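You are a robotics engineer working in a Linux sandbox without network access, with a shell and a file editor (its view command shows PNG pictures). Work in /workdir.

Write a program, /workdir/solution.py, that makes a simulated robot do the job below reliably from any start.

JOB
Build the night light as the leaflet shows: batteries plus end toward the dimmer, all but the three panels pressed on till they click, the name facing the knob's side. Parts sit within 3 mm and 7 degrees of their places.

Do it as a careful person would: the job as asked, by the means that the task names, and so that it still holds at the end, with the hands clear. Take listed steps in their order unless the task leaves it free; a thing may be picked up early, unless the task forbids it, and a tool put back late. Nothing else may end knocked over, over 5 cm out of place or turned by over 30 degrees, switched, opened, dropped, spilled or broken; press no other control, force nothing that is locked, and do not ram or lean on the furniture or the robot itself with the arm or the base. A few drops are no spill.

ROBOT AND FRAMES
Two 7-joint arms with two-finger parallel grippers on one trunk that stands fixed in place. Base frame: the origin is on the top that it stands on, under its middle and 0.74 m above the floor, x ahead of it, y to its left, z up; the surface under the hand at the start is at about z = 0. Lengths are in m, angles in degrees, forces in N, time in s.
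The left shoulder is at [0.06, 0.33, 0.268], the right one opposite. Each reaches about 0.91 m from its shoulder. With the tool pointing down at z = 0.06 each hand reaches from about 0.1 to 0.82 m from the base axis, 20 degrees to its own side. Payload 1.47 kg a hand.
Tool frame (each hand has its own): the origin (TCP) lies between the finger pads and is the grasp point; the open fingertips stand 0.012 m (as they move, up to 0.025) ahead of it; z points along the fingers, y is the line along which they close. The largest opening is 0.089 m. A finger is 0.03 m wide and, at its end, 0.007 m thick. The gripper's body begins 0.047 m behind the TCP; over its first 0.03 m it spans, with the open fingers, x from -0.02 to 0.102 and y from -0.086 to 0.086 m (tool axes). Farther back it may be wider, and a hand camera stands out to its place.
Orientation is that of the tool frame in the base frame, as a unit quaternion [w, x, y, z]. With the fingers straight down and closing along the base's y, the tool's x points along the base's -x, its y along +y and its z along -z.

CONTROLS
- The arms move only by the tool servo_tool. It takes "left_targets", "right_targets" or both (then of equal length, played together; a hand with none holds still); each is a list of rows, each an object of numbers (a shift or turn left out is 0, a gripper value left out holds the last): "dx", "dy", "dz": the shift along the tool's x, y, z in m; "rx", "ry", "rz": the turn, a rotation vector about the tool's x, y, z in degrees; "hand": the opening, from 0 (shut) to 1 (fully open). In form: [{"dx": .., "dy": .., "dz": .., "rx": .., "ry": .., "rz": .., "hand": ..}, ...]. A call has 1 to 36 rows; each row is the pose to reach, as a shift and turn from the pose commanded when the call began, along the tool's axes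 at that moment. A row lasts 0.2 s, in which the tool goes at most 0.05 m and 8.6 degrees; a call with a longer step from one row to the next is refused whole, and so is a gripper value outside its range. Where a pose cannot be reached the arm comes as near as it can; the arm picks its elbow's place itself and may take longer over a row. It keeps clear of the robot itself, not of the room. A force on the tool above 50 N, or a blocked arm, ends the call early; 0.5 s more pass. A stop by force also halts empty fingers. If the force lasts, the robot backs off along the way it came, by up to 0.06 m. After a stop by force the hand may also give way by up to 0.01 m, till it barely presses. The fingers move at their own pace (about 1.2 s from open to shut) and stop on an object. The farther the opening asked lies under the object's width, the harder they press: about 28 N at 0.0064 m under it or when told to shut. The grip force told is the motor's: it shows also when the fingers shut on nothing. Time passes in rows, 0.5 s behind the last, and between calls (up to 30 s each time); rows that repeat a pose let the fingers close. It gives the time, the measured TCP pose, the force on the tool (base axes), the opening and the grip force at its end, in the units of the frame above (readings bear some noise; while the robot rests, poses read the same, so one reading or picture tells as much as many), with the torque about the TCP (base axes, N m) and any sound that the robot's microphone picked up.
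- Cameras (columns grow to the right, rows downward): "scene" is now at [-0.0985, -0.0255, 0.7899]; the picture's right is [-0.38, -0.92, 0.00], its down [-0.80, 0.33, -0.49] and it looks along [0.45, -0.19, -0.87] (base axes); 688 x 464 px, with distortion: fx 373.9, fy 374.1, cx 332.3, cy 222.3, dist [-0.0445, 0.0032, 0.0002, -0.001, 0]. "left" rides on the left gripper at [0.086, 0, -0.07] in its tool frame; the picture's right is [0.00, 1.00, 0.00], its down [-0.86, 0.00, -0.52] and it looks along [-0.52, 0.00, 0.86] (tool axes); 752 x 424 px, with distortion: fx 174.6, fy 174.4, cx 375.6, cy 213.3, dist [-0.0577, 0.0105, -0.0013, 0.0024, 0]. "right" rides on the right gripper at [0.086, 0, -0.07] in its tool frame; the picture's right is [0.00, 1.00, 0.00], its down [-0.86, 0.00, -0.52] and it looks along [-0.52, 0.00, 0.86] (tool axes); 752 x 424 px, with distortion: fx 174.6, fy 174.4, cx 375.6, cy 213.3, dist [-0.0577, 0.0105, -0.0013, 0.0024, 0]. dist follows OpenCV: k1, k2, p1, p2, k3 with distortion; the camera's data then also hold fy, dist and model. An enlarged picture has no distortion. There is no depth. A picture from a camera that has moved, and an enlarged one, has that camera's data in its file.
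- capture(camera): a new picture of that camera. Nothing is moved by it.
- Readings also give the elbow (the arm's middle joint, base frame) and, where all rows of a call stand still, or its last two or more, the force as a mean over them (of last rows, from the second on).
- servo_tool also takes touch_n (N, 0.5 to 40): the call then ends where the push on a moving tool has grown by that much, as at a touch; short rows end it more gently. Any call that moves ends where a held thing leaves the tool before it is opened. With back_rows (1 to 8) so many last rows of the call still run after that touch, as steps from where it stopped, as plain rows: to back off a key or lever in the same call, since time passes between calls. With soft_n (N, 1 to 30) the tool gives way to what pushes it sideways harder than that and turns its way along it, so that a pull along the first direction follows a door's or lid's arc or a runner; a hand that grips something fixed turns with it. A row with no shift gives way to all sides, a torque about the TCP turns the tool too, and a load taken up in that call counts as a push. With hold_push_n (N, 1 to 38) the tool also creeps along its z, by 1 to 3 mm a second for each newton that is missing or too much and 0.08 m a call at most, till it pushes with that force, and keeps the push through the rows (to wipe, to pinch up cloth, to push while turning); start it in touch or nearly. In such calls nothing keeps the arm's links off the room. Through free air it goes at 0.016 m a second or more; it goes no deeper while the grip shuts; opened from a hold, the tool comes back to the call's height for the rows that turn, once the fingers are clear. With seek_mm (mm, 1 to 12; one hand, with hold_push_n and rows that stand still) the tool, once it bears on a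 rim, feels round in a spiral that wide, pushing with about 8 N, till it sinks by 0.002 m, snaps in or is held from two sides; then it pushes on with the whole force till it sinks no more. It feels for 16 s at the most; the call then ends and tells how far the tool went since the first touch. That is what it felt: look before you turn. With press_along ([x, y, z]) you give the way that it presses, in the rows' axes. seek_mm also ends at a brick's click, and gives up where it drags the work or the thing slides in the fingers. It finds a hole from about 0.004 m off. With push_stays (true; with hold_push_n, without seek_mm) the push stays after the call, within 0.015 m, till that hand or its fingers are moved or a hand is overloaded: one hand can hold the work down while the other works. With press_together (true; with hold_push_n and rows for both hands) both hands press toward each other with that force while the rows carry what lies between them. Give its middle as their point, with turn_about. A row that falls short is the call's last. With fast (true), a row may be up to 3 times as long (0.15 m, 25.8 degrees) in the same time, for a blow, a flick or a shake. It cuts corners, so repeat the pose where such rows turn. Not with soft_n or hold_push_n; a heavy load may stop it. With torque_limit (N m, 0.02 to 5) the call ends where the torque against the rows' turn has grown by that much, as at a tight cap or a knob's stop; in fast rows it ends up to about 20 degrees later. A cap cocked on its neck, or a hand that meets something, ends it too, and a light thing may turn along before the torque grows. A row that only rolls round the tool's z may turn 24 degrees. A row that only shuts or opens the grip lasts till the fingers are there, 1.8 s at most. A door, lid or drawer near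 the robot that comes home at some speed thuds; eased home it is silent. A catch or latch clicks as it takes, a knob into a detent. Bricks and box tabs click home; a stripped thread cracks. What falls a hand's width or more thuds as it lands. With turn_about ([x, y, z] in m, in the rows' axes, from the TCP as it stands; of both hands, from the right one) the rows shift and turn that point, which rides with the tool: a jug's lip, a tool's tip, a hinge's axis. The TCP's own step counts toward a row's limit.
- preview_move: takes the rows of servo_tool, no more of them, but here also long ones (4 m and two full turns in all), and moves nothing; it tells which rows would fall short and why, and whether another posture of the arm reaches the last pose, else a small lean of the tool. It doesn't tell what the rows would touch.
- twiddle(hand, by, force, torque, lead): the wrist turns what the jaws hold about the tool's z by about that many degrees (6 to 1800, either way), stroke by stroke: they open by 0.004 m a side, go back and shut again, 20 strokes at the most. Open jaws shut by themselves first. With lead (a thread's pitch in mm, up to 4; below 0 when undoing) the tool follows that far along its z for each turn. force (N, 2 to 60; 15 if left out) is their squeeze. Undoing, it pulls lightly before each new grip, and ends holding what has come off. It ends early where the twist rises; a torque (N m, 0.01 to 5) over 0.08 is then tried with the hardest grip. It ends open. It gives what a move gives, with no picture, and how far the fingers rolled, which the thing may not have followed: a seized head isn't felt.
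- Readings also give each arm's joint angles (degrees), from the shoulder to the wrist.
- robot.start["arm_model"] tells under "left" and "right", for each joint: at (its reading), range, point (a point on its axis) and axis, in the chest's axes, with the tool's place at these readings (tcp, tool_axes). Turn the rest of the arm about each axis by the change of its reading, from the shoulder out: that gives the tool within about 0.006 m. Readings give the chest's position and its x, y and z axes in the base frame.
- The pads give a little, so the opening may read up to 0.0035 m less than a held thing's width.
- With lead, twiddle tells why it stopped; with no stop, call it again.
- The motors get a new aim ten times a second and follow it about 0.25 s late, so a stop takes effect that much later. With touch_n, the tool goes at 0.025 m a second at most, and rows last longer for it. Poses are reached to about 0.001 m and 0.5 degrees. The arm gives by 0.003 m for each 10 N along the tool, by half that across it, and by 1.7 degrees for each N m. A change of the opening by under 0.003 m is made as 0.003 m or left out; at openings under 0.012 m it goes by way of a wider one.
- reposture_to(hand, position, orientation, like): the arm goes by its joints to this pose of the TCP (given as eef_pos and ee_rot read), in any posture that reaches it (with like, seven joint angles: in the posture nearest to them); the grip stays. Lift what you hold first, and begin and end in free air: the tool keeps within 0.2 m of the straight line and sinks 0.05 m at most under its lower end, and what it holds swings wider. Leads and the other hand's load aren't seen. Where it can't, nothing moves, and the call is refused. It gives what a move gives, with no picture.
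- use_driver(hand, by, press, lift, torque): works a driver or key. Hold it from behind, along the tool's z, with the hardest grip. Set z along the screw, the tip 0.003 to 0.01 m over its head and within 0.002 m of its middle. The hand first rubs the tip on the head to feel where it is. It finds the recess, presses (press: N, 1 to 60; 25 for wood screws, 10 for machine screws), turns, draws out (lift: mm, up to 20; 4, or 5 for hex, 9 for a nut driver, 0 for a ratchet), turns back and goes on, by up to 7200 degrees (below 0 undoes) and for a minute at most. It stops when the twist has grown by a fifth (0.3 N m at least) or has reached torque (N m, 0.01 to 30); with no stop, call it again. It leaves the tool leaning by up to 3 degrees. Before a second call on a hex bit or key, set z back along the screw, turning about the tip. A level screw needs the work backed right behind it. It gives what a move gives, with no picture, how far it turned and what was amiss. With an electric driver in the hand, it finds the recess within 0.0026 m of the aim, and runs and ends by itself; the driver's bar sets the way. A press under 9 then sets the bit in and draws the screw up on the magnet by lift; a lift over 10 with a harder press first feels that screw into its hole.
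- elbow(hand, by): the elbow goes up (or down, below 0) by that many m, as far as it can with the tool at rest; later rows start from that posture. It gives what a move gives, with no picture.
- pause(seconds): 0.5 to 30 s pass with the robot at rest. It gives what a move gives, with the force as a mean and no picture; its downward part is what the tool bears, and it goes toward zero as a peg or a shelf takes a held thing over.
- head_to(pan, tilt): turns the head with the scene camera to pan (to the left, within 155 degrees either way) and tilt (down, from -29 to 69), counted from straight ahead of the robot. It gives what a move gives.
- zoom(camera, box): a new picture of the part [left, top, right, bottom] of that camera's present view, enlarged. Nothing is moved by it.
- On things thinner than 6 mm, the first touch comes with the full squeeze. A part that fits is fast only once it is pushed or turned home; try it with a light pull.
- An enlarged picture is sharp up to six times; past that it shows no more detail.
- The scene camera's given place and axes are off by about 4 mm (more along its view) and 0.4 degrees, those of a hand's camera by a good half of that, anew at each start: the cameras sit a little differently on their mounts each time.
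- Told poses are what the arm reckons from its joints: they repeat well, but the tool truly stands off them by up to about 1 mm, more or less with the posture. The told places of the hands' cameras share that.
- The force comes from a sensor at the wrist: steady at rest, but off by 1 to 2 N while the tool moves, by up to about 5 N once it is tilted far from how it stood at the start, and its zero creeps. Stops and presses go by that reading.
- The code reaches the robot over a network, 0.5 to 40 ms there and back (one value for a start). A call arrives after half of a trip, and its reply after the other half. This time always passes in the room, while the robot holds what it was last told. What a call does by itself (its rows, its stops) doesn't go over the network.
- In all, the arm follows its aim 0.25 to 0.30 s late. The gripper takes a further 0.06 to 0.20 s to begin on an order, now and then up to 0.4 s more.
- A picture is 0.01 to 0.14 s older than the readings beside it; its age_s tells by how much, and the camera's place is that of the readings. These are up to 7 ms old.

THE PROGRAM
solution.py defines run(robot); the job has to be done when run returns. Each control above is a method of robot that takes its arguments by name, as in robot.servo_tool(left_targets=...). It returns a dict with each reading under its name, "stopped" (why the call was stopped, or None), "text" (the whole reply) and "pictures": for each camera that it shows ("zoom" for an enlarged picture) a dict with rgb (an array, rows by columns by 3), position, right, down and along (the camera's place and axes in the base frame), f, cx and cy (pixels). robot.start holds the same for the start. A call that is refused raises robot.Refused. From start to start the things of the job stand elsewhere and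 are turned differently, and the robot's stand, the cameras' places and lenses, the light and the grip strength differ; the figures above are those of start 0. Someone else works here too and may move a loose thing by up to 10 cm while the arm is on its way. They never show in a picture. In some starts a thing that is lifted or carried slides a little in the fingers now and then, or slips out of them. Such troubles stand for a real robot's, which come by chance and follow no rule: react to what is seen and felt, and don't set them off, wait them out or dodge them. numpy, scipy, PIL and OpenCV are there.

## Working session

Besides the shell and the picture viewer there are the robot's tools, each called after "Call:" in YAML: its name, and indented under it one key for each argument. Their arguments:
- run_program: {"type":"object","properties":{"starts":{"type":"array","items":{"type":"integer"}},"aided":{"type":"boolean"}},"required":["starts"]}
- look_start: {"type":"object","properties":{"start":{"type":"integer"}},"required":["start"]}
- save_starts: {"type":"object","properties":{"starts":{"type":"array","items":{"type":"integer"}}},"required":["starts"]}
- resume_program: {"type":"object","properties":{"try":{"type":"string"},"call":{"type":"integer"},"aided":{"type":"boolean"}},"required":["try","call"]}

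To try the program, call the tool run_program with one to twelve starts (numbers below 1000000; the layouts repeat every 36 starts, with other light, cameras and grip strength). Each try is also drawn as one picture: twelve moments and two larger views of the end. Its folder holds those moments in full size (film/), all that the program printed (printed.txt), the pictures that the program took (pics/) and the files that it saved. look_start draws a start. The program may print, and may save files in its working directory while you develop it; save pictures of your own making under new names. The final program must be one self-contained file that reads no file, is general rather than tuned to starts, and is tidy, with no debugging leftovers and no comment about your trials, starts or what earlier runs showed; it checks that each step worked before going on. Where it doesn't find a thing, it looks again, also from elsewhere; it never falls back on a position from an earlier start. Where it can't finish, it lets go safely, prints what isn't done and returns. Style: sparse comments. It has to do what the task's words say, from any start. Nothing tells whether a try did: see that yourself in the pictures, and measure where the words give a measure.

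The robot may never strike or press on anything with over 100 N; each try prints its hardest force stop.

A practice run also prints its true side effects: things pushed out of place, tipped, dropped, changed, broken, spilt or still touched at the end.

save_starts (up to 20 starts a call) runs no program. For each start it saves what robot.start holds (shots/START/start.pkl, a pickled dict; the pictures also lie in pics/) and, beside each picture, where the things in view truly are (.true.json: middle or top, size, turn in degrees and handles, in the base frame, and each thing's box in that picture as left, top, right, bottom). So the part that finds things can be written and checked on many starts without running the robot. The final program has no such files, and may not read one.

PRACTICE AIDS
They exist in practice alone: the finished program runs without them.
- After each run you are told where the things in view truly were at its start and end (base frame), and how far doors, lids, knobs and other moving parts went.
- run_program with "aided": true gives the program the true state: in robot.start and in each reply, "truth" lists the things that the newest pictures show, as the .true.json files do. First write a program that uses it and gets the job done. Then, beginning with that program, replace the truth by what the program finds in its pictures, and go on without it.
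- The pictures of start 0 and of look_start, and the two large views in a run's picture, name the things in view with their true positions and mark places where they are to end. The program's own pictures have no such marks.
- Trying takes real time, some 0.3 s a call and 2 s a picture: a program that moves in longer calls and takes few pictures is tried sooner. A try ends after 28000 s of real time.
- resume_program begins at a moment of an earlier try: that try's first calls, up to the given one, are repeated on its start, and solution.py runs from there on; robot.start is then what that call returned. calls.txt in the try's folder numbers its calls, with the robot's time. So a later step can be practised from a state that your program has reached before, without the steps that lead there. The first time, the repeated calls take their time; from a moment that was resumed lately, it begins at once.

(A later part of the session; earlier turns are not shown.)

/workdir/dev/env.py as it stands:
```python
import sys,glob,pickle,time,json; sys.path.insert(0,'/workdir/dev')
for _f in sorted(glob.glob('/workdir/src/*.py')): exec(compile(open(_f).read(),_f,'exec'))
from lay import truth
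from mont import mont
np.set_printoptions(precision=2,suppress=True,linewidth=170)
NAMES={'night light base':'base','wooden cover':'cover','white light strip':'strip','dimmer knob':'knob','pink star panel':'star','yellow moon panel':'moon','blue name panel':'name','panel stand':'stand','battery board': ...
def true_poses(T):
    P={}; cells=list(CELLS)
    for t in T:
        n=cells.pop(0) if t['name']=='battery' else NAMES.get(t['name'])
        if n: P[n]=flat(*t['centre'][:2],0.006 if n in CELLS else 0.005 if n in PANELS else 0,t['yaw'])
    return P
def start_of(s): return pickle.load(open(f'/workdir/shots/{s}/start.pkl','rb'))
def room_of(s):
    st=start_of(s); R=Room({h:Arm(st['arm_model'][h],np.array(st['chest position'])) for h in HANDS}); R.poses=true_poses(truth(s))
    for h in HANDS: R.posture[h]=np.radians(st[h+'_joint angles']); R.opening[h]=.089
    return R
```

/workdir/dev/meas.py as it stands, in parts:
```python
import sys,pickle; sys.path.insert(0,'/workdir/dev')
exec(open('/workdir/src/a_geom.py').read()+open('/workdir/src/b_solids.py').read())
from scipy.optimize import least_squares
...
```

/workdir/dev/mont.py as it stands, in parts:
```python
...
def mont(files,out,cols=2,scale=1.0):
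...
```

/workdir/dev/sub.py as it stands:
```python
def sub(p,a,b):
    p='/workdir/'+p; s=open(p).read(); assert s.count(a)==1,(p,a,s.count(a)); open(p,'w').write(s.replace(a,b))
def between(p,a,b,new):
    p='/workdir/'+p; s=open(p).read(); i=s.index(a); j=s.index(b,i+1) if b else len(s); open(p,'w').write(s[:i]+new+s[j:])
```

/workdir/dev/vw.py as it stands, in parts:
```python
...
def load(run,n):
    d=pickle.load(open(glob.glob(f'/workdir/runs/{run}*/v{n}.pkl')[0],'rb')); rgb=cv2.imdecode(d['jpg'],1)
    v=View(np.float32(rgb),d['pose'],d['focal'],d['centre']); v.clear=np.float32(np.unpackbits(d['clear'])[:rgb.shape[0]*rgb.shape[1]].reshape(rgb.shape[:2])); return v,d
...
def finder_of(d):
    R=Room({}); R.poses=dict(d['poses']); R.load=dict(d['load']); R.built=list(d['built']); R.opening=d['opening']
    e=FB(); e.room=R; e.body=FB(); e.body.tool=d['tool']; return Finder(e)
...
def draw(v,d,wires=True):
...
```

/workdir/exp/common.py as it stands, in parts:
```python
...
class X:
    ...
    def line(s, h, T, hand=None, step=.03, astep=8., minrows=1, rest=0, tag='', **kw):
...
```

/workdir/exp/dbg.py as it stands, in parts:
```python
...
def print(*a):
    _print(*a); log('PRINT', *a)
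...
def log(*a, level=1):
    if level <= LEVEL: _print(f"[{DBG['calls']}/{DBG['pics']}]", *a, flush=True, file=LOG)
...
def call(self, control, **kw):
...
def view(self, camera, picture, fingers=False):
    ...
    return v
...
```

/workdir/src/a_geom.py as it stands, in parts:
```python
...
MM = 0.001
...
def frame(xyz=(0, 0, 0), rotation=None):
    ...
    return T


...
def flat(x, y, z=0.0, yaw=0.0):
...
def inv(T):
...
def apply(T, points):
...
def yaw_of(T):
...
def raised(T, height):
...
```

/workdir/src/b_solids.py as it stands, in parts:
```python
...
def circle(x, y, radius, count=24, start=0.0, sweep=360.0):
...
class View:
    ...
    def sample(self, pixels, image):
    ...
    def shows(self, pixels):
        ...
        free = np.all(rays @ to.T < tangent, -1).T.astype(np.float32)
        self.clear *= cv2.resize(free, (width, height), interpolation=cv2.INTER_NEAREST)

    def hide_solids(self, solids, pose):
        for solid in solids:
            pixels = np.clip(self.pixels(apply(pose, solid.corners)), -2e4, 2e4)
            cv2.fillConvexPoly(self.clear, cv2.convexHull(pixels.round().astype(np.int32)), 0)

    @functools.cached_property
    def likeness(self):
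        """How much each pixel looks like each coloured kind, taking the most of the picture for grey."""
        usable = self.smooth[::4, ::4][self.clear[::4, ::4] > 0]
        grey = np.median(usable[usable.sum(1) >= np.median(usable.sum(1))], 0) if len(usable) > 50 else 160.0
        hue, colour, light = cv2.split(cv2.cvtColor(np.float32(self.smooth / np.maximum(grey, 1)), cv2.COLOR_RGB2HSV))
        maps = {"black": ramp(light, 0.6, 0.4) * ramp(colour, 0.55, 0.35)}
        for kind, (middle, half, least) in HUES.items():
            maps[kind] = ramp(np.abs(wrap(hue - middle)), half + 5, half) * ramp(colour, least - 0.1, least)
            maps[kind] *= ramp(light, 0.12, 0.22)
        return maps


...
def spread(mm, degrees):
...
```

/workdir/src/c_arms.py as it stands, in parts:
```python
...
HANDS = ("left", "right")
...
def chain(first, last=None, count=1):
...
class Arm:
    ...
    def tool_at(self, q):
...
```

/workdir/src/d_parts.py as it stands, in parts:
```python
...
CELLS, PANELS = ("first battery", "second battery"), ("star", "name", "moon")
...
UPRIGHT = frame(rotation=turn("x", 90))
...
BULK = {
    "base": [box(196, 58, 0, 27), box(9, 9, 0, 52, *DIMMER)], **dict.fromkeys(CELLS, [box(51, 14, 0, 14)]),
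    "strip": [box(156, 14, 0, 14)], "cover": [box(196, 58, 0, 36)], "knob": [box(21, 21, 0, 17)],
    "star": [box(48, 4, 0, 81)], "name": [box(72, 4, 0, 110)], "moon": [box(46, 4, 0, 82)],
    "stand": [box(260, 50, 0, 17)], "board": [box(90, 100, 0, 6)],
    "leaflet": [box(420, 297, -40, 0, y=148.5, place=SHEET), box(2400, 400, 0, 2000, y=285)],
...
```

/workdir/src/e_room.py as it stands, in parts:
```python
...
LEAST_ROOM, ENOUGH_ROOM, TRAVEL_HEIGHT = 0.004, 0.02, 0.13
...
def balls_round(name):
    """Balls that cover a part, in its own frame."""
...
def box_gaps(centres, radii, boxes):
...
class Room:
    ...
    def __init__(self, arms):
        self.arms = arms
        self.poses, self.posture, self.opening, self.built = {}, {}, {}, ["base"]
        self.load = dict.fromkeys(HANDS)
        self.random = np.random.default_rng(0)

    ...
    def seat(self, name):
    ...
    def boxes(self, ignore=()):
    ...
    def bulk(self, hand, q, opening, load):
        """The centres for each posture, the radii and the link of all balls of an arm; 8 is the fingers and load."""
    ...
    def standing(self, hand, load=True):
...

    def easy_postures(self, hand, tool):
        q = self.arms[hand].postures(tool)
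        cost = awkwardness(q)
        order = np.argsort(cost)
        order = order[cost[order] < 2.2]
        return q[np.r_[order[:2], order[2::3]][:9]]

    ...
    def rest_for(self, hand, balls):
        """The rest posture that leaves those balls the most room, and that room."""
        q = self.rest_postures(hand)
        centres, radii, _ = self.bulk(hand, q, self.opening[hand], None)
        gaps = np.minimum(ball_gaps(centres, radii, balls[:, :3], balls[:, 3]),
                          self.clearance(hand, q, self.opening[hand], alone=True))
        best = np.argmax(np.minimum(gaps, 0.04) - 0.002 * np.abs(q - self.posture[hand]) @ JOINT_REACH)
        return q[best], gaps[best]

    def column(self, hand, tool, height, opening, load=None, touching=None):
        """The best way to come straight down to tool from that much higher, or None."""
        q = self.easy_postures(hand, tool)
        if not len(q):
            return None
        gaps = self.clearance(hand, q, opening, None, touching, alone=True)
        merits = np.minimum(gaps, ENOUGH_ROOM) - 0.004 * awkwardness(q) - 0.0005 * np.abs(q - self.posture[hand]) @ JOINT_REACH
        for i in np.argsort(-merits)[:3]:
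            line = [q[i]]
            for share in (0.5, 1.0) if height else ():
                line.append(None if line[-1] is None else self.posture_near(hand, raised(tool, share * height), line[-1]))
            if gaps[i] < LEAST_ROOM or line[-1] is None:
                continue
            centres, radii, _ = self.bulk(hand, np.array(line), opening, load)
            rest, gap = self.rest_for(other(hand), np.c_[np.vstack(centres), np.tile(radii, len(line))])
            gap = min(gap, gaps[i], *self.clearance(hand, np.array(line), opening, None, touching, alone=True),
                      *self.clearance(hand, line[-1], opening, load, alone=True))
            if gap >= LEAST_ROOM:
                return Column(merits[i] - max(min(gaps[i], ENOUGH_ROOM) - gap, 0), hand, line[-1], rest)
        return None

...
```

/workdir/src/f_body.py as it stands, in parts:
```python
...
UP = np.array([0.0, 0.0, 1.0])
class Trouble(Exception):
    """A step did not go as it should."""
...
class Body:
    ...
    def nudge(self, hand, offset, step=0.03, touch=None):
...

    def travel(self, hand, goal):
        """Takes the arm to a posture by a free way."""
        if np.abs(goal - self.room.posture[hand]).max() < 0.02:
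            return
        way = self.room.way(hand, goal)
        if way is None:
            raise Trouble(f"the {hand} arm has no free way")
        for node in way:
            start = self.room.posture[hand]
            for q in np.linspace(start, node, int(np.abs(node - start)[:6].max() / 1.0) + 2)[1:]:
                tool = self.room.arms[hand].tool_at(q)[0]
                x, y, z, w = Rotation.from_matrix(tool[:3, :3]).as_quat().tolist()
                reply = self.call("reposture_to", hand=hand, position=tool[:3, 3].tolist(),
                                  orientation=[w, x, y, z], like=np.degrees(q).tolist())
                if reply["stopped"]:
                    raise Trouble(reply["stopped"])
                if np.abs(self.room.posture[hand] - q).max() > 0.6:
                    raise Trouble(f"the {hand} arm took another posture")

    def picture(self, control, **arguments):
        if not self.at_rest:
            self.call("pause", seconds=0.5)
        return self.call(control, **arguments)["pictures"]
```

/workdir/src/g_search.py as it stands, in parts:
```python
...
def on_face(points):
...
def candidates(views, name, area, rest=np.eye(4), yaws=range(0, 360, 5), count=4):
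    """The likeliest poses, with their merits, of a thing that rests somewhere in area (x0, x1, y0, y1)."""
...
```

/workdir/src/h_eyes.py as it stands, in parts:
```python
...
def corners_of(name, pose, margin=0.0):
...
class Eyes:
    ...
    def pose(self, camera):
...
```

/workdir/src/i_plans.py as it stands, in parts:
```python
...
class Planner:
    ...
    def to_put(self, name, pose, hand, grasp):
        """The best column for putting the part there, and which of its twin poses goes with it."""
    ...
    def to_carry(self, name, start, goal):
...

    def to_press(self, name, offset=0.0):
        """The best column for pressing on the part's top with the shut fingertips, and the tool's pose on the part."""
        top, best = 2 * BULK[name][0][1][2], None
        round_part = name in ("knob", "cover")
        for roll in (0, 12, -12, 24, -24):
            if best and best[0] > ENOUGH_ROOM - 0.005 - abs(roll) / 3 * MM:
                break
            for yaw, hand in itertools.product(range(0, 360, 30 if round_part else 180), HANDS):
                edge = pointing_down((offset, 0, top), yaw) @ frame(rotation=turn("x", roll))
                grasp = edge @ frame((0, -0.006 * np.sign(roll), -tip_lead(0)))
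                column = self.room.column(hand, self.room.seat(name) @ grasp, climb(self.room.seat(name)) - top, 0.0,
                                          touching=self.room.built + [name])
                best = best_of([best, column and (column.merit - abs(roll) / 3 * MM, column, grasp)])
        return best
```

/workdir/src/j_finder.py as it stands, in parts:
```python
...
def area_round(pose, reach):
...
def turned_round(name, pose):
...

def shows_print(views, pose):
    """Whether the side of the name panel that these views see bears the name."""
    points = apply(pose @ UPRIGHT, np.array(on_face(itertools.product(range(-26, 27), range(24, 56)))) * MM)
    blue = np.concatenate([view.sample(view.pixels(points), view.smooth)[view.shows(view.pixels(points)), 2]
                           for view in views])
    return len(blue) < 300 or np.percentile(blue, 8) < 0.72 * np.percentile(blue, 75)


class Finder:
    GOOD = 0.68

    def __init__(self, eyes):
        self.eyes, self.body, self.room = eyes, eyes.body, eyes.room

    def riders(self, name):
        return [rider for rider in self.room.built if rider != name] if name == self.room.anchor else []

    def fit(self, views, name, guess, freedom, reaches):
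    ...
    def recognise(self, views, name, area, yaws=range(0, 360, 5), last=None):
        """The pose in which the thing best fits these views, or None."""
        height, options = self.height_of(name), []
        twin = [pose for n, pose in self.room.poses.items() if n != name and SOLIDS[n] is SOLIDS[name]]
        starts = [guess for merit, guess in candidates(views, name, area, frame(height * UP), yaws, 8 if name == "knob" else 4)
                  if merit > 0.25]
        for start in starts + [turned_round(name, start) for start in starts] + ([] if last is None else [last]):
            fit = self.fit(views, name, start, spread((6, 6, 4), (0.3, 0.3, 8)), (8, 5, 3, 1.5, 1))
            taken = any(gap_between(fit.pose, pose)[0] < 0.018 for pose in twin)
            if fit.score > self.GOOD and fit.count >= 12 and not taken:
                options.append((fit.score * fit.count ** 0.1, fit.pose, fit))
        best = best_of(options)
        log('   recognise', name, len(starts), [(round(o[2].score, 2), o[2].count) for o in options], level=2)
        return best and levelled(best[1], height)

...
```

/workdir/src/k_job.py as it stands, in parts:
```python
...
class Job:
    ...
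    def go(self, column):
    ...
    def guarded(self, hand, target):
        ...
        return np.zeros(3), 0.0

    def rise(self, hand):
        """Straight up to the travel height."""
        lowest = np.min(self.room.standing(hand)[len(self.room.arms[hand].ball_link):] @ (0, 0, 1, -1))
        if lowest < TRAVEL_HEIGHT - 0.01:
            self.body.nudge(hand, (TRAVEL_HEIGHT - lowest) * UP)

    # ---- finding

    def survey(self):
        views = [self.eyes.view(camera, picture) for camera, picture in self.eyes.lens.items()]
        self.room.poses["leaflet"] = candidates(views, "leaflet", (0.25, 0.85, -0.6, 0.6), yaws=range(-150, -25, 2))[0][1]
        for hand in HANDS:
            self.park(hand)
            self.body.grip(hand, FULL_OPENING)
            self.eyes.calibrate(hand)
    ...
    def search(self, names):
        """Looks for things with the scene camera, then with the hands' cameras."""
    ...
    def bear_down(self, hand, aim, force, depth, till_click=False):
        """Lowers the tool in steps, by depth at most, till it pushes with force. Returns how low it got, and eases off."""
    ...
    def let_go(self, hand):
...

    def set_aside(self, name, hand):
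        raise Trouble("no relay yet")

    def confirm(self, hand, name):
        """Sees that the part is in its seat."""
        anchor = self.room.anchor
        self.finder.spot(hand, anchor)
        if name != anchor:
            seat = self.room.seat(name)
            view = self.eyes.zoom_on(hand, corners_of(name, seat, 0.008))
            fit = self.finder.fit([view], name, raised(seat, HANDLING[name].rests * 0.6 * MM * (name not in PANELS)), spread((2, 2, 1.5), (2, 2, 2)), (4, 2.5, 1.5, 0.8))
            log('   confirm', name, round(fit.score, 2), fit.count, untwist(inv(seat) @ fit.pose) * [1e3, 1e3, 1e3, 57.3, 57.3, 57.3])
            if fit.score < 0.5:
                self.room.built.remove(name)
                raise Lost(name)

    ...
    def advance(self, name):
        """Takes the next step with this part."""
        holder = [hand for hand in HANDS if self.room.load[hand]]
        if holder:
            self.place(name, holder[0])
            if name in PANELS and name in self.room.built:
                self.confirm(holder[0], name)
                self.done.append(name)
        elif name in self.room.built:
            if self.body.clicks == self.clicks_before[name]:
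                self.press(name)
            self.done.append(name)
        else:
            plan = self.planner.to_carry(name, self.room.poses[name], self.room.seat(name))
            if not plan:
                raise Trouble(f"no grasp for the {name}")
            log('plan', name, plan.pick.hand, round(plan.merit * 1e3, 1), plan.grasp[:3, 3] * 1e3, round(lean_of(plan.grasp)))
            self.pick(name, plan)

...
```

```bash
cd /workdir; ls -la src; sed -n '/plan first/,/plan second/p' runs/017_start8/log.txt | grep -v " down " | cut -c1-150 | head -30; wc -l solution.py
```

```text
total 108
drwxr-xr-x 2 agent agent  4096 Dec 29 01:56 .
drwxr-xr-x 9 agent agent  4096 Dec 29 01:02 ..
-rw-r--r-- 1 agent agent  1779 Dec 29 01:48 a_geom.py
-rw-r--r-- 1 agent agent 13309 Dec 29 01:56 b_solids.py
-rw-r--r-- 1 agent agent  6431 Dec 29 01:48 c_arms.py
-rw-r--r-- 1 agent agent  5902 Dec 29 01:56 d_parts.py
-rw-r--r-- 1 agent agent 10456 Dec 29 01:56 e_room.py
-rw-r--r-- 1 agent agent  4381 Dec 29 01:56 f_body.py
-rw-r--r-- 1 agent agent  4701 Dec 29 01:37 g_search.py
-rw-r--r-- 1 agent agent  3851 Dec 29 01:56 h_eyes.py
-rw-r--r-- 1 agent agent  4930 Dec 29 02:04 i_plans.py
-rw-r--r-- 1 agent agent  7875 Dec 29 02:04 j_finder.py
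-rw-r--r-- 1 agent agent 14020 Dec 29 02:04 k_job.py
[21/9] plan first battery right 18.6 [ 0.    0.   29.06] 0
[28/10]    recognise first battery 2 [(np.float64(0.71), 58)]
[28/10]   spot first battery [152.5  96.5   6. ] 91.4 err [14.5  0.1  0. ] -179.6 tilt 9
[28/10] PRINT first battery: the first battery has moved
[28/10] plan first battery left 17.1 [ 0.    0.   29.06] 0
[35/11]    recognise first battery 2 [(np.float64(0.95), 78)]
[35/11]   spot first battery [153.   81.1   6. ] -88.9 err [ 0.9 -0.   0. ] 0.1 tilt 9
[35/11] PRINT first battery: the first battery has moved
[35/11] plan first battery right 18.5 [ 0.    0.   29.06] 0
[43/12]    recognise first battery 3 [(np.float64(0.71), 58), (np.float64(0.94), 77)]
[43/12]   spot first battery [153.2  82.2   6. ] -89.0 err [-0.2  0.2  0. ] 0.0 tilt 9
[47/13]    measure first battery 0.92 153 [ 0.12 -0.22  0.39 -0.01  0.16  0.17]
[47/13]    measure first battery 0.92 152 [ 0.2  -0.01  0.02 -0.01  0.08  0.03]
[47/13]   near first battery [152.9  81.9   6. ] -88.8 err [ 0.1 -0.1  0. ] 0.2 tilt 9
[51/13]    grip 0.0144
[55/14]    load first battery 0.97 38 [ 0.06 -0.09 -0.54  0.09  1.4   0.05]
[55/14]   load first battery [152.6  81.9 133.9] -89.1 err [-0.7 -0.4  0.9] -0.1 tilt 9
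[59/15]    recognise base 3 [(np.float64(0.99), 139), (np.float64(0.69), 80), (np.float64(0.68), 101), (np.float64(0.99), 139)]
[59/15]   spot base [369.2 -89.8   0. ] 11.3 err [0.2 0.1] 0.3 tilt 0
[59/15]    measure base 0.99 139 [-0.   -0.   -0.07  0.04  0.04 -0.  ]
[62/16]    load first battery 0.82 37 [ 0.06  0.05 -0.46 -0.04 -0.28 -0.06]
[62/16]   load first battery [ 312.  -112.6   46.8] 11.3 err [-0.9  0.6  0.8] 0.3 tilt 8
[62/16]    measure base 0.95 88 [-0.05 -0.27 -0.23  0.01  0.11 -0.06]
[62/16]   close base [369.2 -90.1  -0.3] 11.2 err [ 0.1 -0.1] 0.2 tilt 0
[65/16]    aim error [ -0.02  -0.45 -13.03   0.36   0.23  -0.14]
[65/16]   aimed first battery [ 312.1 -113.3   29.7] 11.4
[70/16]    rests at 7.0 True
[73/16]   released first battery [ 312.4 -112.6   16.7] 11.2
[76/17]    recognise base 4 [(np.float64(0.94), 177), (np.float64(0.73), 125), (np.float64(0.94), 177)]
[76/17]   spot base [369.2 -90.    0. ] 11.3 err [0.4 0.9] 0.3 tilt 0
1650 solution.py
```

View /workdir/runs/017_start8/film.png

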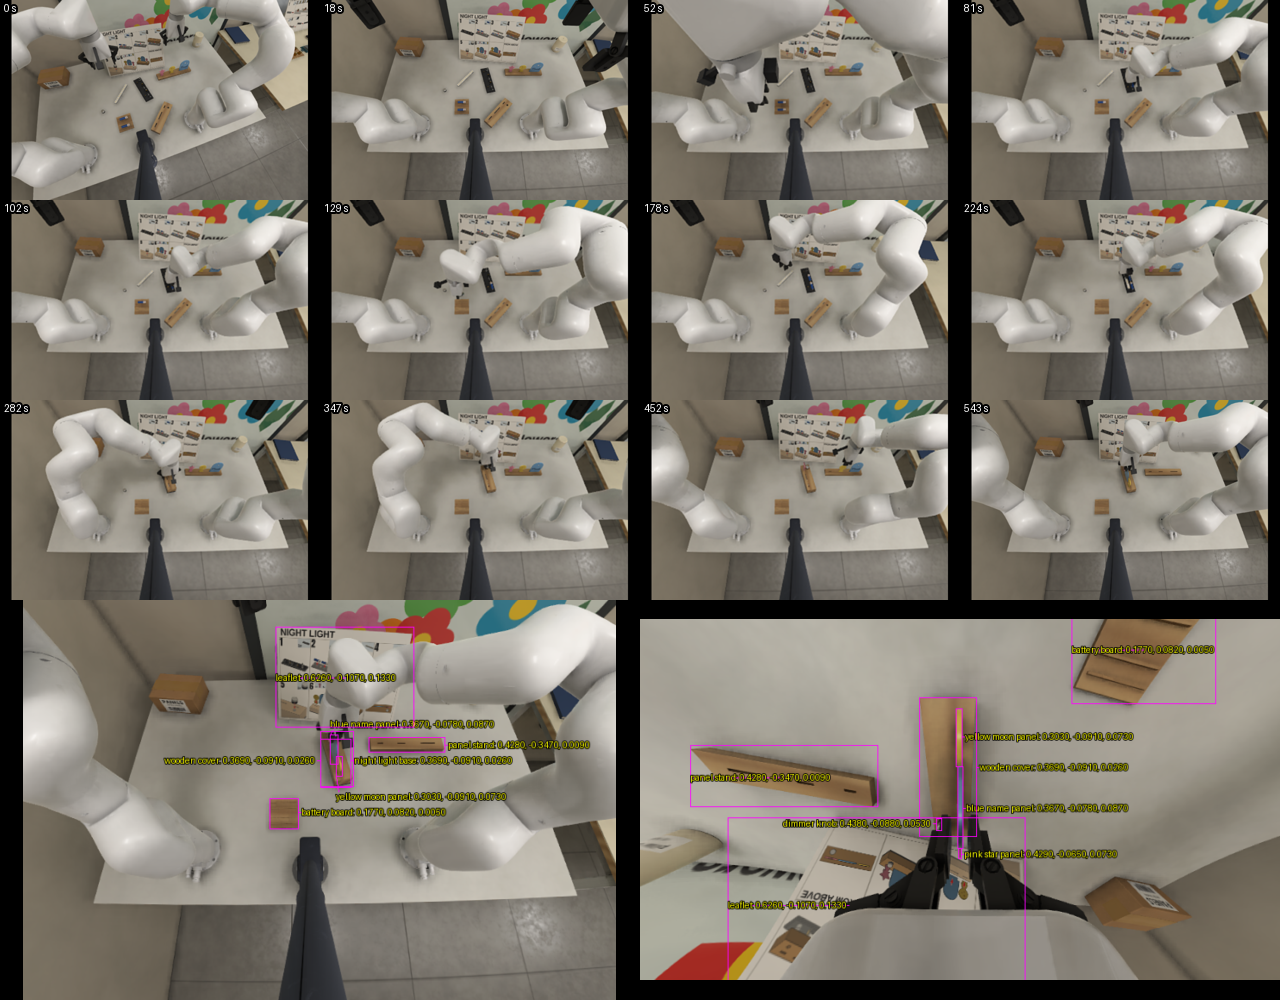

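```bash
cd /workdir/dev && cat > t9.py <<'EOF'
from vw import *
v,d=load('017',10); F=finder_of(d); n=CELLS[0]; last=d['poses'][n]; print(last[:3,3],yaw_of(last))
C=candidates([v],n,area_round(last,.025),frame(.006*UP),yaw_of(last)+np.arange(-8,9,4),4)
ims=[]
for m,g in C[:1]+[(0,last)]:
    for R in ((8,),(8,5),(8,5,3),(8,5,3,1.5,1),(4,2.5,1.5,1)):
        f=F.fit([v],n,g,spread((6,6,4),(.3,.3,8)),R); print(round(m,2),g[:3,3]*1e3,R,f.pose[:3,3]*1e3,round(yaw_of(f.pose),1),round(f.score,2),f.count,f.shares)
    dd=dict(d,poses=dict(d['poses'],**{n:g})); ims.append(draw(v,dd))
    dd=dict(d,poses=dict(d['poses'],**{n:F.fit([v],n,g,spread((6,6,4),(.3,.3,8)),(8,5,3,1.5,1)).pose})); ims.append(draw(v,dd))
mont(ims,'/workdir/pics/m.png',2,.8)
EOF
python3 t9.py | sed 's/np.float64//g'
```

```text
[0.15 0.08 0.01] -88.86254836880558
0.97 [150.72  79.74   6.  ] (8,) [153.13  74.76  -9.47] -89.6 0.47 40 {'cell': (0.4482758620689655), 'white': (0.5185185185185185)}
0.97 [150.72  79.74   6.  ] (8, 5) [153.13  74.76  -9.47] -89.6 0.0 0 {}
0.97 [150.72  79.74   6.  ] (8, 5, 3) [153.13  74.76  -9.47] -89.6 0.0 0 {}
0.97 [150.72  79.74   6.  ] (8, 5, 3, 1.5, 1) [153.13  74.76  -9.47] -89.6 0.0 0 {}
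0.97 [150.72  79.74   6.  ] (4, 2.5, 1.5, 1) [153.19  74.99  -8.18] -89.3 0.0 0 {}
0 [147.72  80.74   6.  ] (8,) [153.31  73.29 -13.53] -89.6 0.31 26 {'cell': (0.2631578947368421), 'white': (0.4230769230769231)}
0 [147.72  80.74   6.  ] (8, 5) [153.31  73.29 -13.53] -89.6 0.0 0 {}
0 [147.72  80.74   6.  ] (8, 5, 3) [153.31  73.29 -13.53] -89.6 0.0 0 {}
0 [147.72  80.74   6.  ] (8, 5, 3, 1.5, 1) [153.31  73.29 -13.53] -89.6 0.0 0 {}
0 [147.72  80.74   6.  ] (4, 2.5, 1.5, 1) [150.71  73.12 -12.33] -87.8 0.0 0 {}
```

View /workdir/pics/m.png

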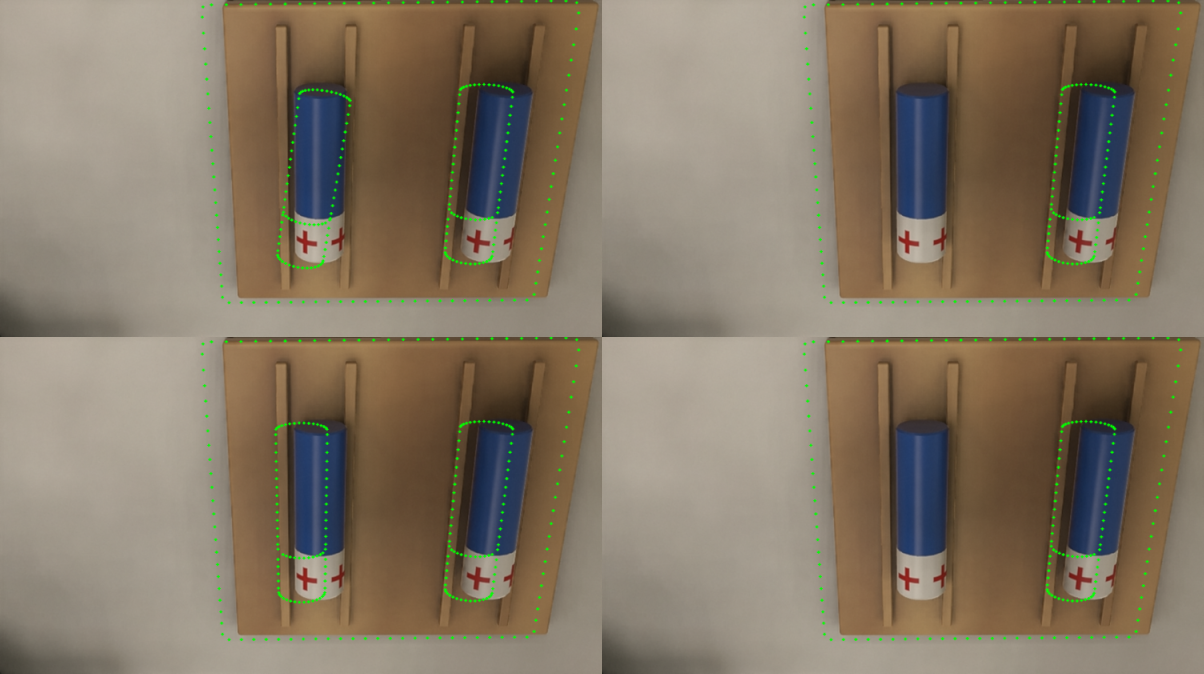

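```bash
cd /workdir/dev && python3 - <<'EOF'
from sub import *
between('src/b_solids.py','    @functools.cached_property\n    def likeness','        hue, colour, light','''    def colours_at(self, points):
        pixels = self.pixels(points)
        return self.sample(pixels, self.smooth)[self.shows(pixels)]

    @functools.cached_property
    def likeness(self):
        """How much each pixel looks like each coloured kind, taking the brighter dull pixels for grey."""
        usable = self.smooth[::4, ::4][self.clear[::4, ::4] > 0]
        dull = usable[(usable.min(1) > 0.73 * usable.max(1)) & (usable.min(1) > 80)]
        grey = np.median(dull[dull.sum(1) >= np.median(dull.sum(1))], 0) if len(dull) > 200 else 170.0
''')
sub('src/b_solids.py','np.float32(self.smooth / np.maximum(grey, 1))','np.float32(self.smooth / grey)')
between('src/j_finder.py','def shows_print','class Finder','''def colours_on(views, pose, points):
    return np.vstack([view.colours_at(apply(pose, np.array(points) * MM)) for view in views])


def shows_print(views, pose):
    """Whether the side of the name panel that these views see bears the name."""
    blue = colours_on(views, pose @ UPRIGHT, on_face(itertools.product(range(-26, 27), range(24, 56))))[:, 2]
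    return len(blue) < 300 or np.percentile(blue, 8) < 0.72 * np.percentile(blue, 75)


def plus_sign(views, pose):
    """How red the reddest spots are where a battery in this pose has its plus signs."""
    points = [(x, y, 7 + z) for x in np.arange(12, 23.1, 0.5) for y, z in circle(0, 0, 7, 25, 10, 160)]
    red, green, blue = colours_on(views, pose, points).T
    redness = np.minimum(red - green, red - 2 * green + blue) / (red + green + blue + 30)
    return np.percentile(redness, 93) if len(redness) > 100 else 0.05


''')
between('src/j_finder.py','        for start in starts + [turned','            taken =','''        starts += [turned_round(name, start) for start in starts if name in ("base", "cover", *CELLS)]
        # The length of a long thing tells how far off it is, which the scene camera needs.
        freedom = spread((6, 6, 4 if BULK[name][0][1][0] > 0.04 else 0.05), (0.1, 0.1, 8))
        for start in starts + ([] if last is None else [last]):
            fit = self.fit(views, name, start, freedom, (8, 5, 3, 1.5, 1))
            if name in CELLS and plus_sign(views, fit.pose) < plus_sign(views, turned_round(name, fit.pose)):
                fit = self.fit(views, name, turned_round(name, fit.pose), freedom, (3, 1.5, 1))
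''')
sub('src/j_finder.py',"[(round(o[2].score, 2), o[2].count) for o in options], level=2)","sorted({f'{o[2].score:.2f}/{o[2].count}' for o in options})[::-1], name in CELLS and best and [round(float(plus_sign(views, p)), 2) for p in (best[1], turned_round(name, best[1]))] or '', level=2)")
between('src/k_job.py','    def rise(','    # ---- finding','''    def rise(self, hand):
        """Straight up to the travel height, and clear of what stands near."""
        lowest = np.min(self.room.standing(hand)[len(self.room.arms[hand].ball_link):] @ (0, 0, 1, -1))
        tops = [corners_of(name, pose)[:, 2].max() + 0.02 for name, pose in self.room.poses.items()
                if name in PANELS and np.linalg.norm((pose - self.body.tool[hand])[:2, 3]) < 0.09]
        height = max([TRAVEL_HEIGHT, *tops]) - lowest
        if height > 0.008:
            self.body.nudge(hand, height * UP)

''')
between('src/k_job.py','    def set_aside(','    def confirm(','''    def set_aside(self, name, hand):
        """Stands the part on a free place from where it can be taken with another grasp."""
        self.search([])
        for spot in self.planner.stopovers(name):
            found = self.planner.to_put(name, spot, hand, inv(self.room.load[hand][1]))
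            if found:
                _, column, twin = found
                target = spot @ twin @ inv(self.room.load[hand][1])
                self.go(column)
                self.guarded(hand, raised(target, 0.005))
                self.bear_down(hand, target, 3, 0.012)
                return self.let_go(hand)
        raise Trouble(f"the {name} can be put nowhere")

''')
sub('src/k_job.py','        self.search([])\n','')
sub('src/k_job.py','''            plan = self.planner.to_carry(name, self.room.poses[name], self.room.seat(name))
''','''            goals = itertools.chain([self.room.seat(name)], self.planner.stopovers(name))
            plan = next(filter(None, (self.planner.to_carry(name, self.room.poses[name], goal) for goal in goals)), None)
''')
sub('src/i_plans.py','    def to_press(','''    def stopovers(self, name):
        """Free places on the table from which the part can be carried to its seat."""
        balls = balls_round(name)
        spots = [flat(x, y, 0, yaw) for x in np.arange(0.2, 0.46, 0.04) for y in np.arange(-0.3, 0.26, 0.04)
                 for yaw in range(0, 180, 30)]
        gaps = box_gaps(np.array([apply(spot, balls[:, :3]) for spot in spots]), balls[:, 3], self.room.boxes([name]))
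        merits = np.minimum(gaps, 0.05) - 0.05 * np.linalg.norm(np.array(spots)[:, :2, 3] - (0.3, 0), axis=1)
        for i in np.argsort(-merits)[:60:6] if name not in PANELS else ():
            if gaps[i] > 0.015 and self.to_carry(name, spots[i], self.room.seat(name)):
                yield spots[i]

    def to_press(''')
between('src/f_body.py','    def travel(','    def picture(','''    def travel(self, hand, goal):
        """Takes the arm to a posture by a free way; one that can't be reached is not planned again."""
        if self.room.apart(hand, goal, self.room.posture[hand]) < 0.004:
            return
        self.room.barred[hand].append(goal)
        way = self.room.way(hand, goal)
        if way is None:
            raise Trouble(f"the {hand} arm has no free way")
        for node in way:
            start = self.room.posture[hand]
            for q in np.linspace(start, node, int(np.abs(node - start)[:6].max() / 1.0) + 2)[1:]:
                tool = self.room.arms[hand].tool_at(q)[0]
                x, y, z, w = Rotation.from_matrix(tool[:3, :3]).as_quat().tolist()
                reply = self.call("reposture_to", hand=hand, position=tool[:3, 3].tolist(),
                                  orientation=[w, x, y, z], like=np.degrees(q).tolist())
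                if reply["stopped"]:
                    raise Trouble(reply["stopped"])
                if self.room.apart(hand, q, self.room.posture[hand]) > 0.02:
                    log('   posture', hand, np.degrees(start).round(), np.degrees(q).round(), np.degrees(self.room.posture[hand]).round())
                if self.room.apart(hand, q, self.room.posture[hand]) > 0.08:
                    raise Trouble(f"the {hand} arm took another posture")
        self.room.barred[hand].pop()

''')
sub('src/e_room.py','''        self.random =''','''        self.barred = {hand: [] for hand in HANDS}
        self.random =''')
sub('src/e_room.py','''    def easy_postures(''','''    def apart(self, hand, a, b):
        """The farthest that any part of the arm lies from its like in another posture."""
        centres = self.bulk(hand, np.array([a, b]), self.opening[hand], None)[0]
        return np.linalg.norm(centres[0] - centres[1], axis=1).max()

    def is_barred(self, hand, q):
        return any(np.abs(q - barred).max() < 0.1 for barred in self.barred[hand])

    def easy_postures(''')
sub('src/e_room.py','if gaps[i] < LEAST_ROOM or line[-1] is None:','if gaps[i] < LEAST_ROOM or line[-1] is None or self.is_barred(hand, line[-1]):')
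sub('src/e_room.py','''        best = np.argmax(np.minimum(gaps, 0.04) - 0.002''','''        gaps -= [0.02 * self.is_barred(hand, posture) for posture in q]
        best = np.argmax(np.minimum(gaps, 0.04) - 0.002''')
EOF
cd .. && python3 dev/build.py exp/dbg.py
```

```text
(no output)
```

Call:
run_program:
  starts: [1,3,7,10]
  aided: true

```text
start 1: the program ran to its end; ended at 42 s after 32 calls; force stops 1, the hardest at 120 N; side effects: none; picture: runs/018_start1/film.png
truly, at the start (base frame, m): night light base middle [0.308, -0.261, 0.026], turned -162.0 degrees; yellow moon panel middle [0.37, -0.478, 0.046], turned -83.0 degrees; blue name panel middle [0.381, -0.572, 0.06], turned -83.0 degrees; pink star panel middle [0.361, -0.403, 0.046], turned -83.0 degrees; battery middle [0.165, -0.097, 0.013], turned -117.0 degrees; battery middle [0.209, -0.12, 0.013], turned -117.0 degrees; white light strip middle [0.4, 0.039, 0.007], turned 174.0 degrees; wooden cover middle [0.099, -0.501, 0.018], turned -147.0 degrees; dimmer knob middle [0.067, -0.068, 0.009], turned -136.0 degrees; panel stand middle [0.372, -0.498, 0.009], turned -83.0 degrees; leaflet middle [0.593, -0.27, 0.133], turned -82.0 degrees; battery board middle [0.186, -0.108, 0.005], turned -117.0 degrees
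truly, at the end (base frame, m): night light base middle [0.308, -0.261, 0.026], turned -162.0 degrees; yellow moon panel middle [0.37, -0.478, 0.046], turned -83.0 degrees; blue name panel middle [0.381, -0.572, 0.06], turned -83.0 degrees; pink star panel middle [0.361, -0.403, 0.046], turned -83.0 degrees; battery middle [0.165, -0.097, 0.013], turned -117.0 degrees; battery middle [0.209, -0.12, 0.013], turned -117.0 degrees; white light strip middle [0.4, 0.039, 0.007], turned 174.0 degrees; wooden cover middle [0.099, -0.501, 0.018], turned -147.0 degrees; dimmer knob middle [0.067, -0.068, 0.009], turned -136.0 degrees
Stopped: stopped (left hand): the force on the tool passed its limit at 120 N (the readings are from after the stop); the commanded pose is now the measured one.

start 3: the program ran to its end; ended at 191 s after 175 calls; force stops 0; side effects: none; picture: runs/018_start3/film.png
truly, at the start (base frame, m): night light base middle [0.295, -0.064, 0.026], turned 166.0 degrees; yellow moon panel middle [0.491, -0.199, 0.046], turned -43.0 degrees; blue name panel middle [0.56, -0.265, 0.06], turned -43.0 degrees; pink star panel middle [0.436, -0.148, 0.046], turned -43.0 degrees; battery middle [0.118, 0.037, 0.013], turned -54.0 degrees; battery middle [0.159, 0.067, 0.013], turned -54.0 degrees; white light strip middle [0.146, -0.242, 0.007], turned -86.0 degrees; wooden cover middle [0.328, -0.31, 0.018], turned 29.0 degrees; dimmer knob middle [0.087, 0.132, 0.009], turned 6.0 degrees; leaflet middle [0.482, 0.027, 0.133], turned -47.0 degrees; battery board middle [0.138, 0.051, 0.005], turned -54.0 degrees; panel stand middle [0.505, -0.213, 0.009], turned -43.0 degrees
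truly, at the end (base frame, m): night light base middle [0.294, -0.064, 0.026], turned 166.0 degrees; yellow moon panel middle [0.491, -0.199, 0.046], turned -43.0 degrees; blue name panel middle [0.56, -0.265, 0.06], turned -43.0 degrees; pink star panel middle [0.436, -0.148, 0.046], turned -43.0 degrees; battery middle [0.211, 0.027, 0.007], turned 7.0 degrees; battery middle [0.355, -0.067, 0.024], turned 166.0 degrees; white light strip middle [0.146, -0.242, 0.007], turned -86.0 degrees; wooden cover middle [0.328, -0.31, 0.018], turned 29.0 degrees; dimmer knob middle [0.087, 0.132, 0.009], turned 6.0 degrees
second battery: stopped (right hand): the held thing left the tool; the commanded pose is now the measured one
second battery: the second battery is not where it was
second battery: the second battery is not where it was
second battery: the second battery is not where it was
Stopped: the second battery is not where it was.

start 7: the program ran to its end; ended at 42 s after 33 calls; force stops 1, the hardest at 270 N; side effects: none; picture: runs/018_start7/film.png
truly, at the start (base frame, m): night light base middle [0.229, -0.222, 0.026], turned -69.0 degrees; yellow moon panel middle [0.351, -0.316, 0.046], turned -93.0 degrees; blue name panel middle [0.347, -0.411, 0.06], turned -93.0 degrees; pink star panel middle [0.354, -0.241, 0.046], turned -93.0 degrees; battery middle [0.122, 0.029, 0.013], turned -91.0 degrees; battery middle [0.172, 0.028, 0.013], turned -91.0 degrees; white light strip middle [0.32, 0.061, 0.007], turned -67.0 degrees; wooden cover middle [0.196, -0.462, 0.018], turned -53.0 degrees; dimmer knob middle [0.307, -0.071, 0.009], turned -97.0 degrees; leaflet middle [0.509, -0.263, 0.133], turned -91.0 degrees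; panel stand middle [0.35, -0.336, 0.009], turned -93.0 degrees; pillar candle middle [0.6, -0.75, 0.055], turned -83.0 degrees; battery board middle [0.146, 0.029, 0.005], turned -91.0 degrees
truly, at the end (base frame, m): night light base middle [0.229, -0.222, 0.026], turned -69.0 degrees; yellow moon panel middle [0.351, -0.316, 0.046], turned -93.0 degrees; blue name panel middle [0.347, -0.411, 0.06], turned -93.0 degrees; pink star panel middle [0.354, -0.241, 0.046], turned -93.0 degrees; battery middle [0.122, 0.029, 0.013], turned -91.0 degrees; battery middle [0.172, 0.028, 0.013], turned -91.0 degrees; white light strip middle [0.32, 0.061, 0.007], turned -67.0 degrees; wooden cover middle [0.196, -0.462, 0.018], turned -53.0 degrees; dimmer knob middle [0.307, -0.071, 0.009], turned -97.0 degrees
Stopped: stopped (left hand): the force on the tool passed its limit at 270 N (the readings are from after the stop); the commanded pose is now the measured one.

start 10: the program ran to its end; ended at 450 s after 366 calls; force stops 0; side effects: none; picture: runs/018_start10/film.png
truly, at the start (base frame, m): night light base middle [0.204, -0.263, 0.026], turned -102.0 degrees; yellow moon panel middle [0.346, -0.493, 0.046], turned -95.0 degrees; blue name panel middle [0.338, -0.587, 0.06], turned -95.0 degrees; pink star panel middle [0.353, -0.418, 0.046], turned -95.0 degrees; battery middle [0.252, -0.095, 0.013], turned -72.0 degrees; battery middle [0.3, -0.079, 0.013], turned -72.0 degrees; white light strip middle [0.368, -0.263, 0.007], turned 99.0 degrees; wooden cover middle [0.16, -0.487, 0.018], turned -41.0 degrees; dimmer knob middle [0.276, 0.01, 0.009], turned 57.0 degrees; panel stand middle [0.345, -0.513, 0.009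], turned -95.0 degrees; battery board middle [0.275, -0.088, 0.005], turned -72.0 degrees; leaflet middle [0.609, -0.299, 0.133], turned -98.0 degrees
truly, at the end (base frame, m): night light base middle [0.204, -0.264, 0.026], turned -102.0 degrees; yellow moon panel middle [0.346, -0.493, 0.046], turned -95.0 degrees; blue name panel middle [0.338, -0.587, 0.06], turned -95.0 degrees; pink star panel middle [0.353, -0.418, 0.046], turned -95.0 degrees; battery middle [0.205, -0.203, 0.024], turned -102.0 degrees; battery middle [0.193, -0.263, 0.024], turned -102.0 degrees; white light strip middle [0.217, -0.266, 0.024], turned 78.0 degrees; wooden cover middle [0.204, -0.264, 0.026], turned -102.0 degrees; dimmer knob middle [0.179, -0.328, 0.053], turned -24.0 degrees
knob: reposture_to was refused: it found no way there; nothing moved
star: reposture_to was refused: it found no way there; nothing moved
star: reposture_to was refused: it found no way there; nothing moved
star: reposture_to was refused: it found no way there; nothing moved
star: reposture_to was refused: it found no way there; nothing moved
Stopped: reposture_to was refused: it found no way there; nothing moved.
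```

```bash
cd /workdir; cat > dev/brief.sh <<'EOF'
for R in /workdir/runs/$1*; do echo "== $R"; grep -E "PRINT|STOPPED|posture|plan |rests at|pressed to|done|HEARD [^s]" $R/log.txt | sed -E 's/\[ *(-?[0-9.]+) +-?[0-9.]+ +[0-9.]+ *\]/\1/; s/ +/ /g; s/ True//' | cut -c1-150 | awk '/plan |PRINT|STOPPED|done|posture/{printf "\n"} {printf "%s ", $0}'; echo; done
EOF
bash dev/brief.sh 018
```

```text
== /workdir/runs/018_start1

[31/10] STOPPED stopped (left hand): the force on the tool passed its limit at 120 N (the readings are from after the stop); t 
[31/10] PRINT Stopped: stopped (left hand): the force on the tool passed its limit at 120 N (the readings are from after the stop); the commanded pose 
[32/10] done [] 
== /workdir/runs/018_start10

[26/10] plan first battery left 15.5 0. 0 [63/15] rests at 5.5 [79/17] pressed to -0.3 
[81/17] plan second battery left 17.6 0. 0 [116/22] rests at 6.2 [134/24] pressed to -0.3 
[136/24] plan strip left 19.4 0. 0 [168/29] rests at 0.7 [188/31] pressed to -0.8 
[190/31] plan cover right 12.1 5.52 15 
[220/34] plan cover left 19.1 0. 0 
[241/37] posture right [ 91. -0. -1. 45. 0. 135. 0.] [ 55. 0. 0. 45. 0. 135. 0.] [ 71. -0. -16. 46. -0. 135. 0.] [259/39] rests at 0.2 
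[263/39] posture right [ 71. -0. -16. 46. -0. 135. 0.] [ 20. 0. 0. 45. 0. 135. 0.] [ 52. -0. -31. 46. -0. 135. 0.] [278/40] pressed to -0.4 
[280/40] plan knob left 13.6 6.49 15 
[299/43] posture right [ 67. -0. -12. 45. -0. 135. -0.] [ 20. 0. 0. 45. 0. 135. 0.] [ 48. -0. -28. 45. -0. 135. -0.] 
[301/43] PRINT knob: reposture_to was refused: it found no way there; nothing moved [325/46] rests at 1.8 
[334/46] posture right [102. -20. -2. 53. -1. 147. 10.] [ 20. 0. 0. 45. 0. 135. 0.] [ 40. -0. -20. 45. 0. 135. -0.] [351/48] pressed to -1.2 
[353/48] plan star left 12.3 -12.33 30 
[358/48] PRINT star: reposture_to was refused: it found no way there; nothing moved 
[358/48] plan star left 12.1 -12.33 30 
[360/48] PRINT star: reposture_to was refused: it found no way there; nothing moved 
[360/48] plan star left 12.1 -12.33 30 
[362/48] PRINT star: reposture_to was refused: it found no way there; nothing moved 
[362/48] plan star left 12.1 -12.33 30 
[364/48] PRINT star: reposture_to was refused: it found no way there; nothing moved 
[364/48] PRINT Stopped: reposture_to was refused: it found no way there; nothing moved. 
[366/48] posture right [ 40. -0. -20. 45. 0. 135. 0.] [ 20. 0. 0. 45. 0. 135. 0.] [ 40. -0. -20. 45. 0. 135. 0.] 
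[366/48] done ['first battery', 'second battery', 'strip', 'cover', 'knob'] 
== /workdir/runs/018_start3

[2/0] posture left [ 38. -6. 3. 121. 0. 65. -139.] [ 55. 0. 0. 45. 0. 135. 0.] [ 40. -0. 14. 45. 0. 135. 0.] 
[11/2] posture left [ 40. 0. 14. 45. 0. 135. 0.] [ 55. 0. 0. 45. 0. 135. 0.] [ 40. 0. 14. 45. 0. 135. 0.] 
[22/9] posture left [ 40. 0. 14. 45. 0. 135. 0.] [ 55. 0. 0. 45. 0. 135. 0.] [ 40. 0. 14. 45. 0. 135. 0.] 
[28/10] posture left [ 40. 0. 14. 45. 0. 135. 0.] [ 55. 0. 0. 45. 0. 135. 0.] [ 40. 0. 14. 45. 0. 135. 0.] 
[40/12] plan first battery right 19.0 0. 0 [76/17] rests at 6.1 [94/19] pressed to -0.5 
[96/19] plan second battery right 12.1 0. 24 
[99/19] posture right [ 35. -9. 7. 140. 2. 50. 54.] [ 78. 2. -6. 126. 15. 72. -61.] [ 53. 2. 20. 126. 14. 72. -60.] [115/22] HEARD thud 
[115/22] STOPPED stopped (right hand): the held thing left the tool; the commanded pose is now the measured one 
[115/22] PRINT second battery: stopped (right hand): the held thing left the tool; the commanded pose is now the measured one 
[127/29] plan second battery right 15.4 0. 0 
[134/31] PRINT second battery: the second battery is not where it was 
[146/38] plan second battery right 15.4 0. 0 
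[153/40] PRINT second battery: the second battery is not where it was 
[165/47] plan second battery right 15.4 0. 0 
[172/49] PRINT second battery: the second battery is not where it was 
[172/49] PRINT Stopped: the second battery is not where it was. 
[175/49] done ['first battery'] 
== /workdir/runs/018_start7

[31/10] STOPPED stopped (left hand): the force on the tool passed its limit at 270 N (the readings are from after the stop); t 
[31/10] PRINT Stopped: stopped (left hand): the force on the tool passed its limit at 270 N (the readings are from after the stop); the commanded pose 
[33/10] done [] 
```

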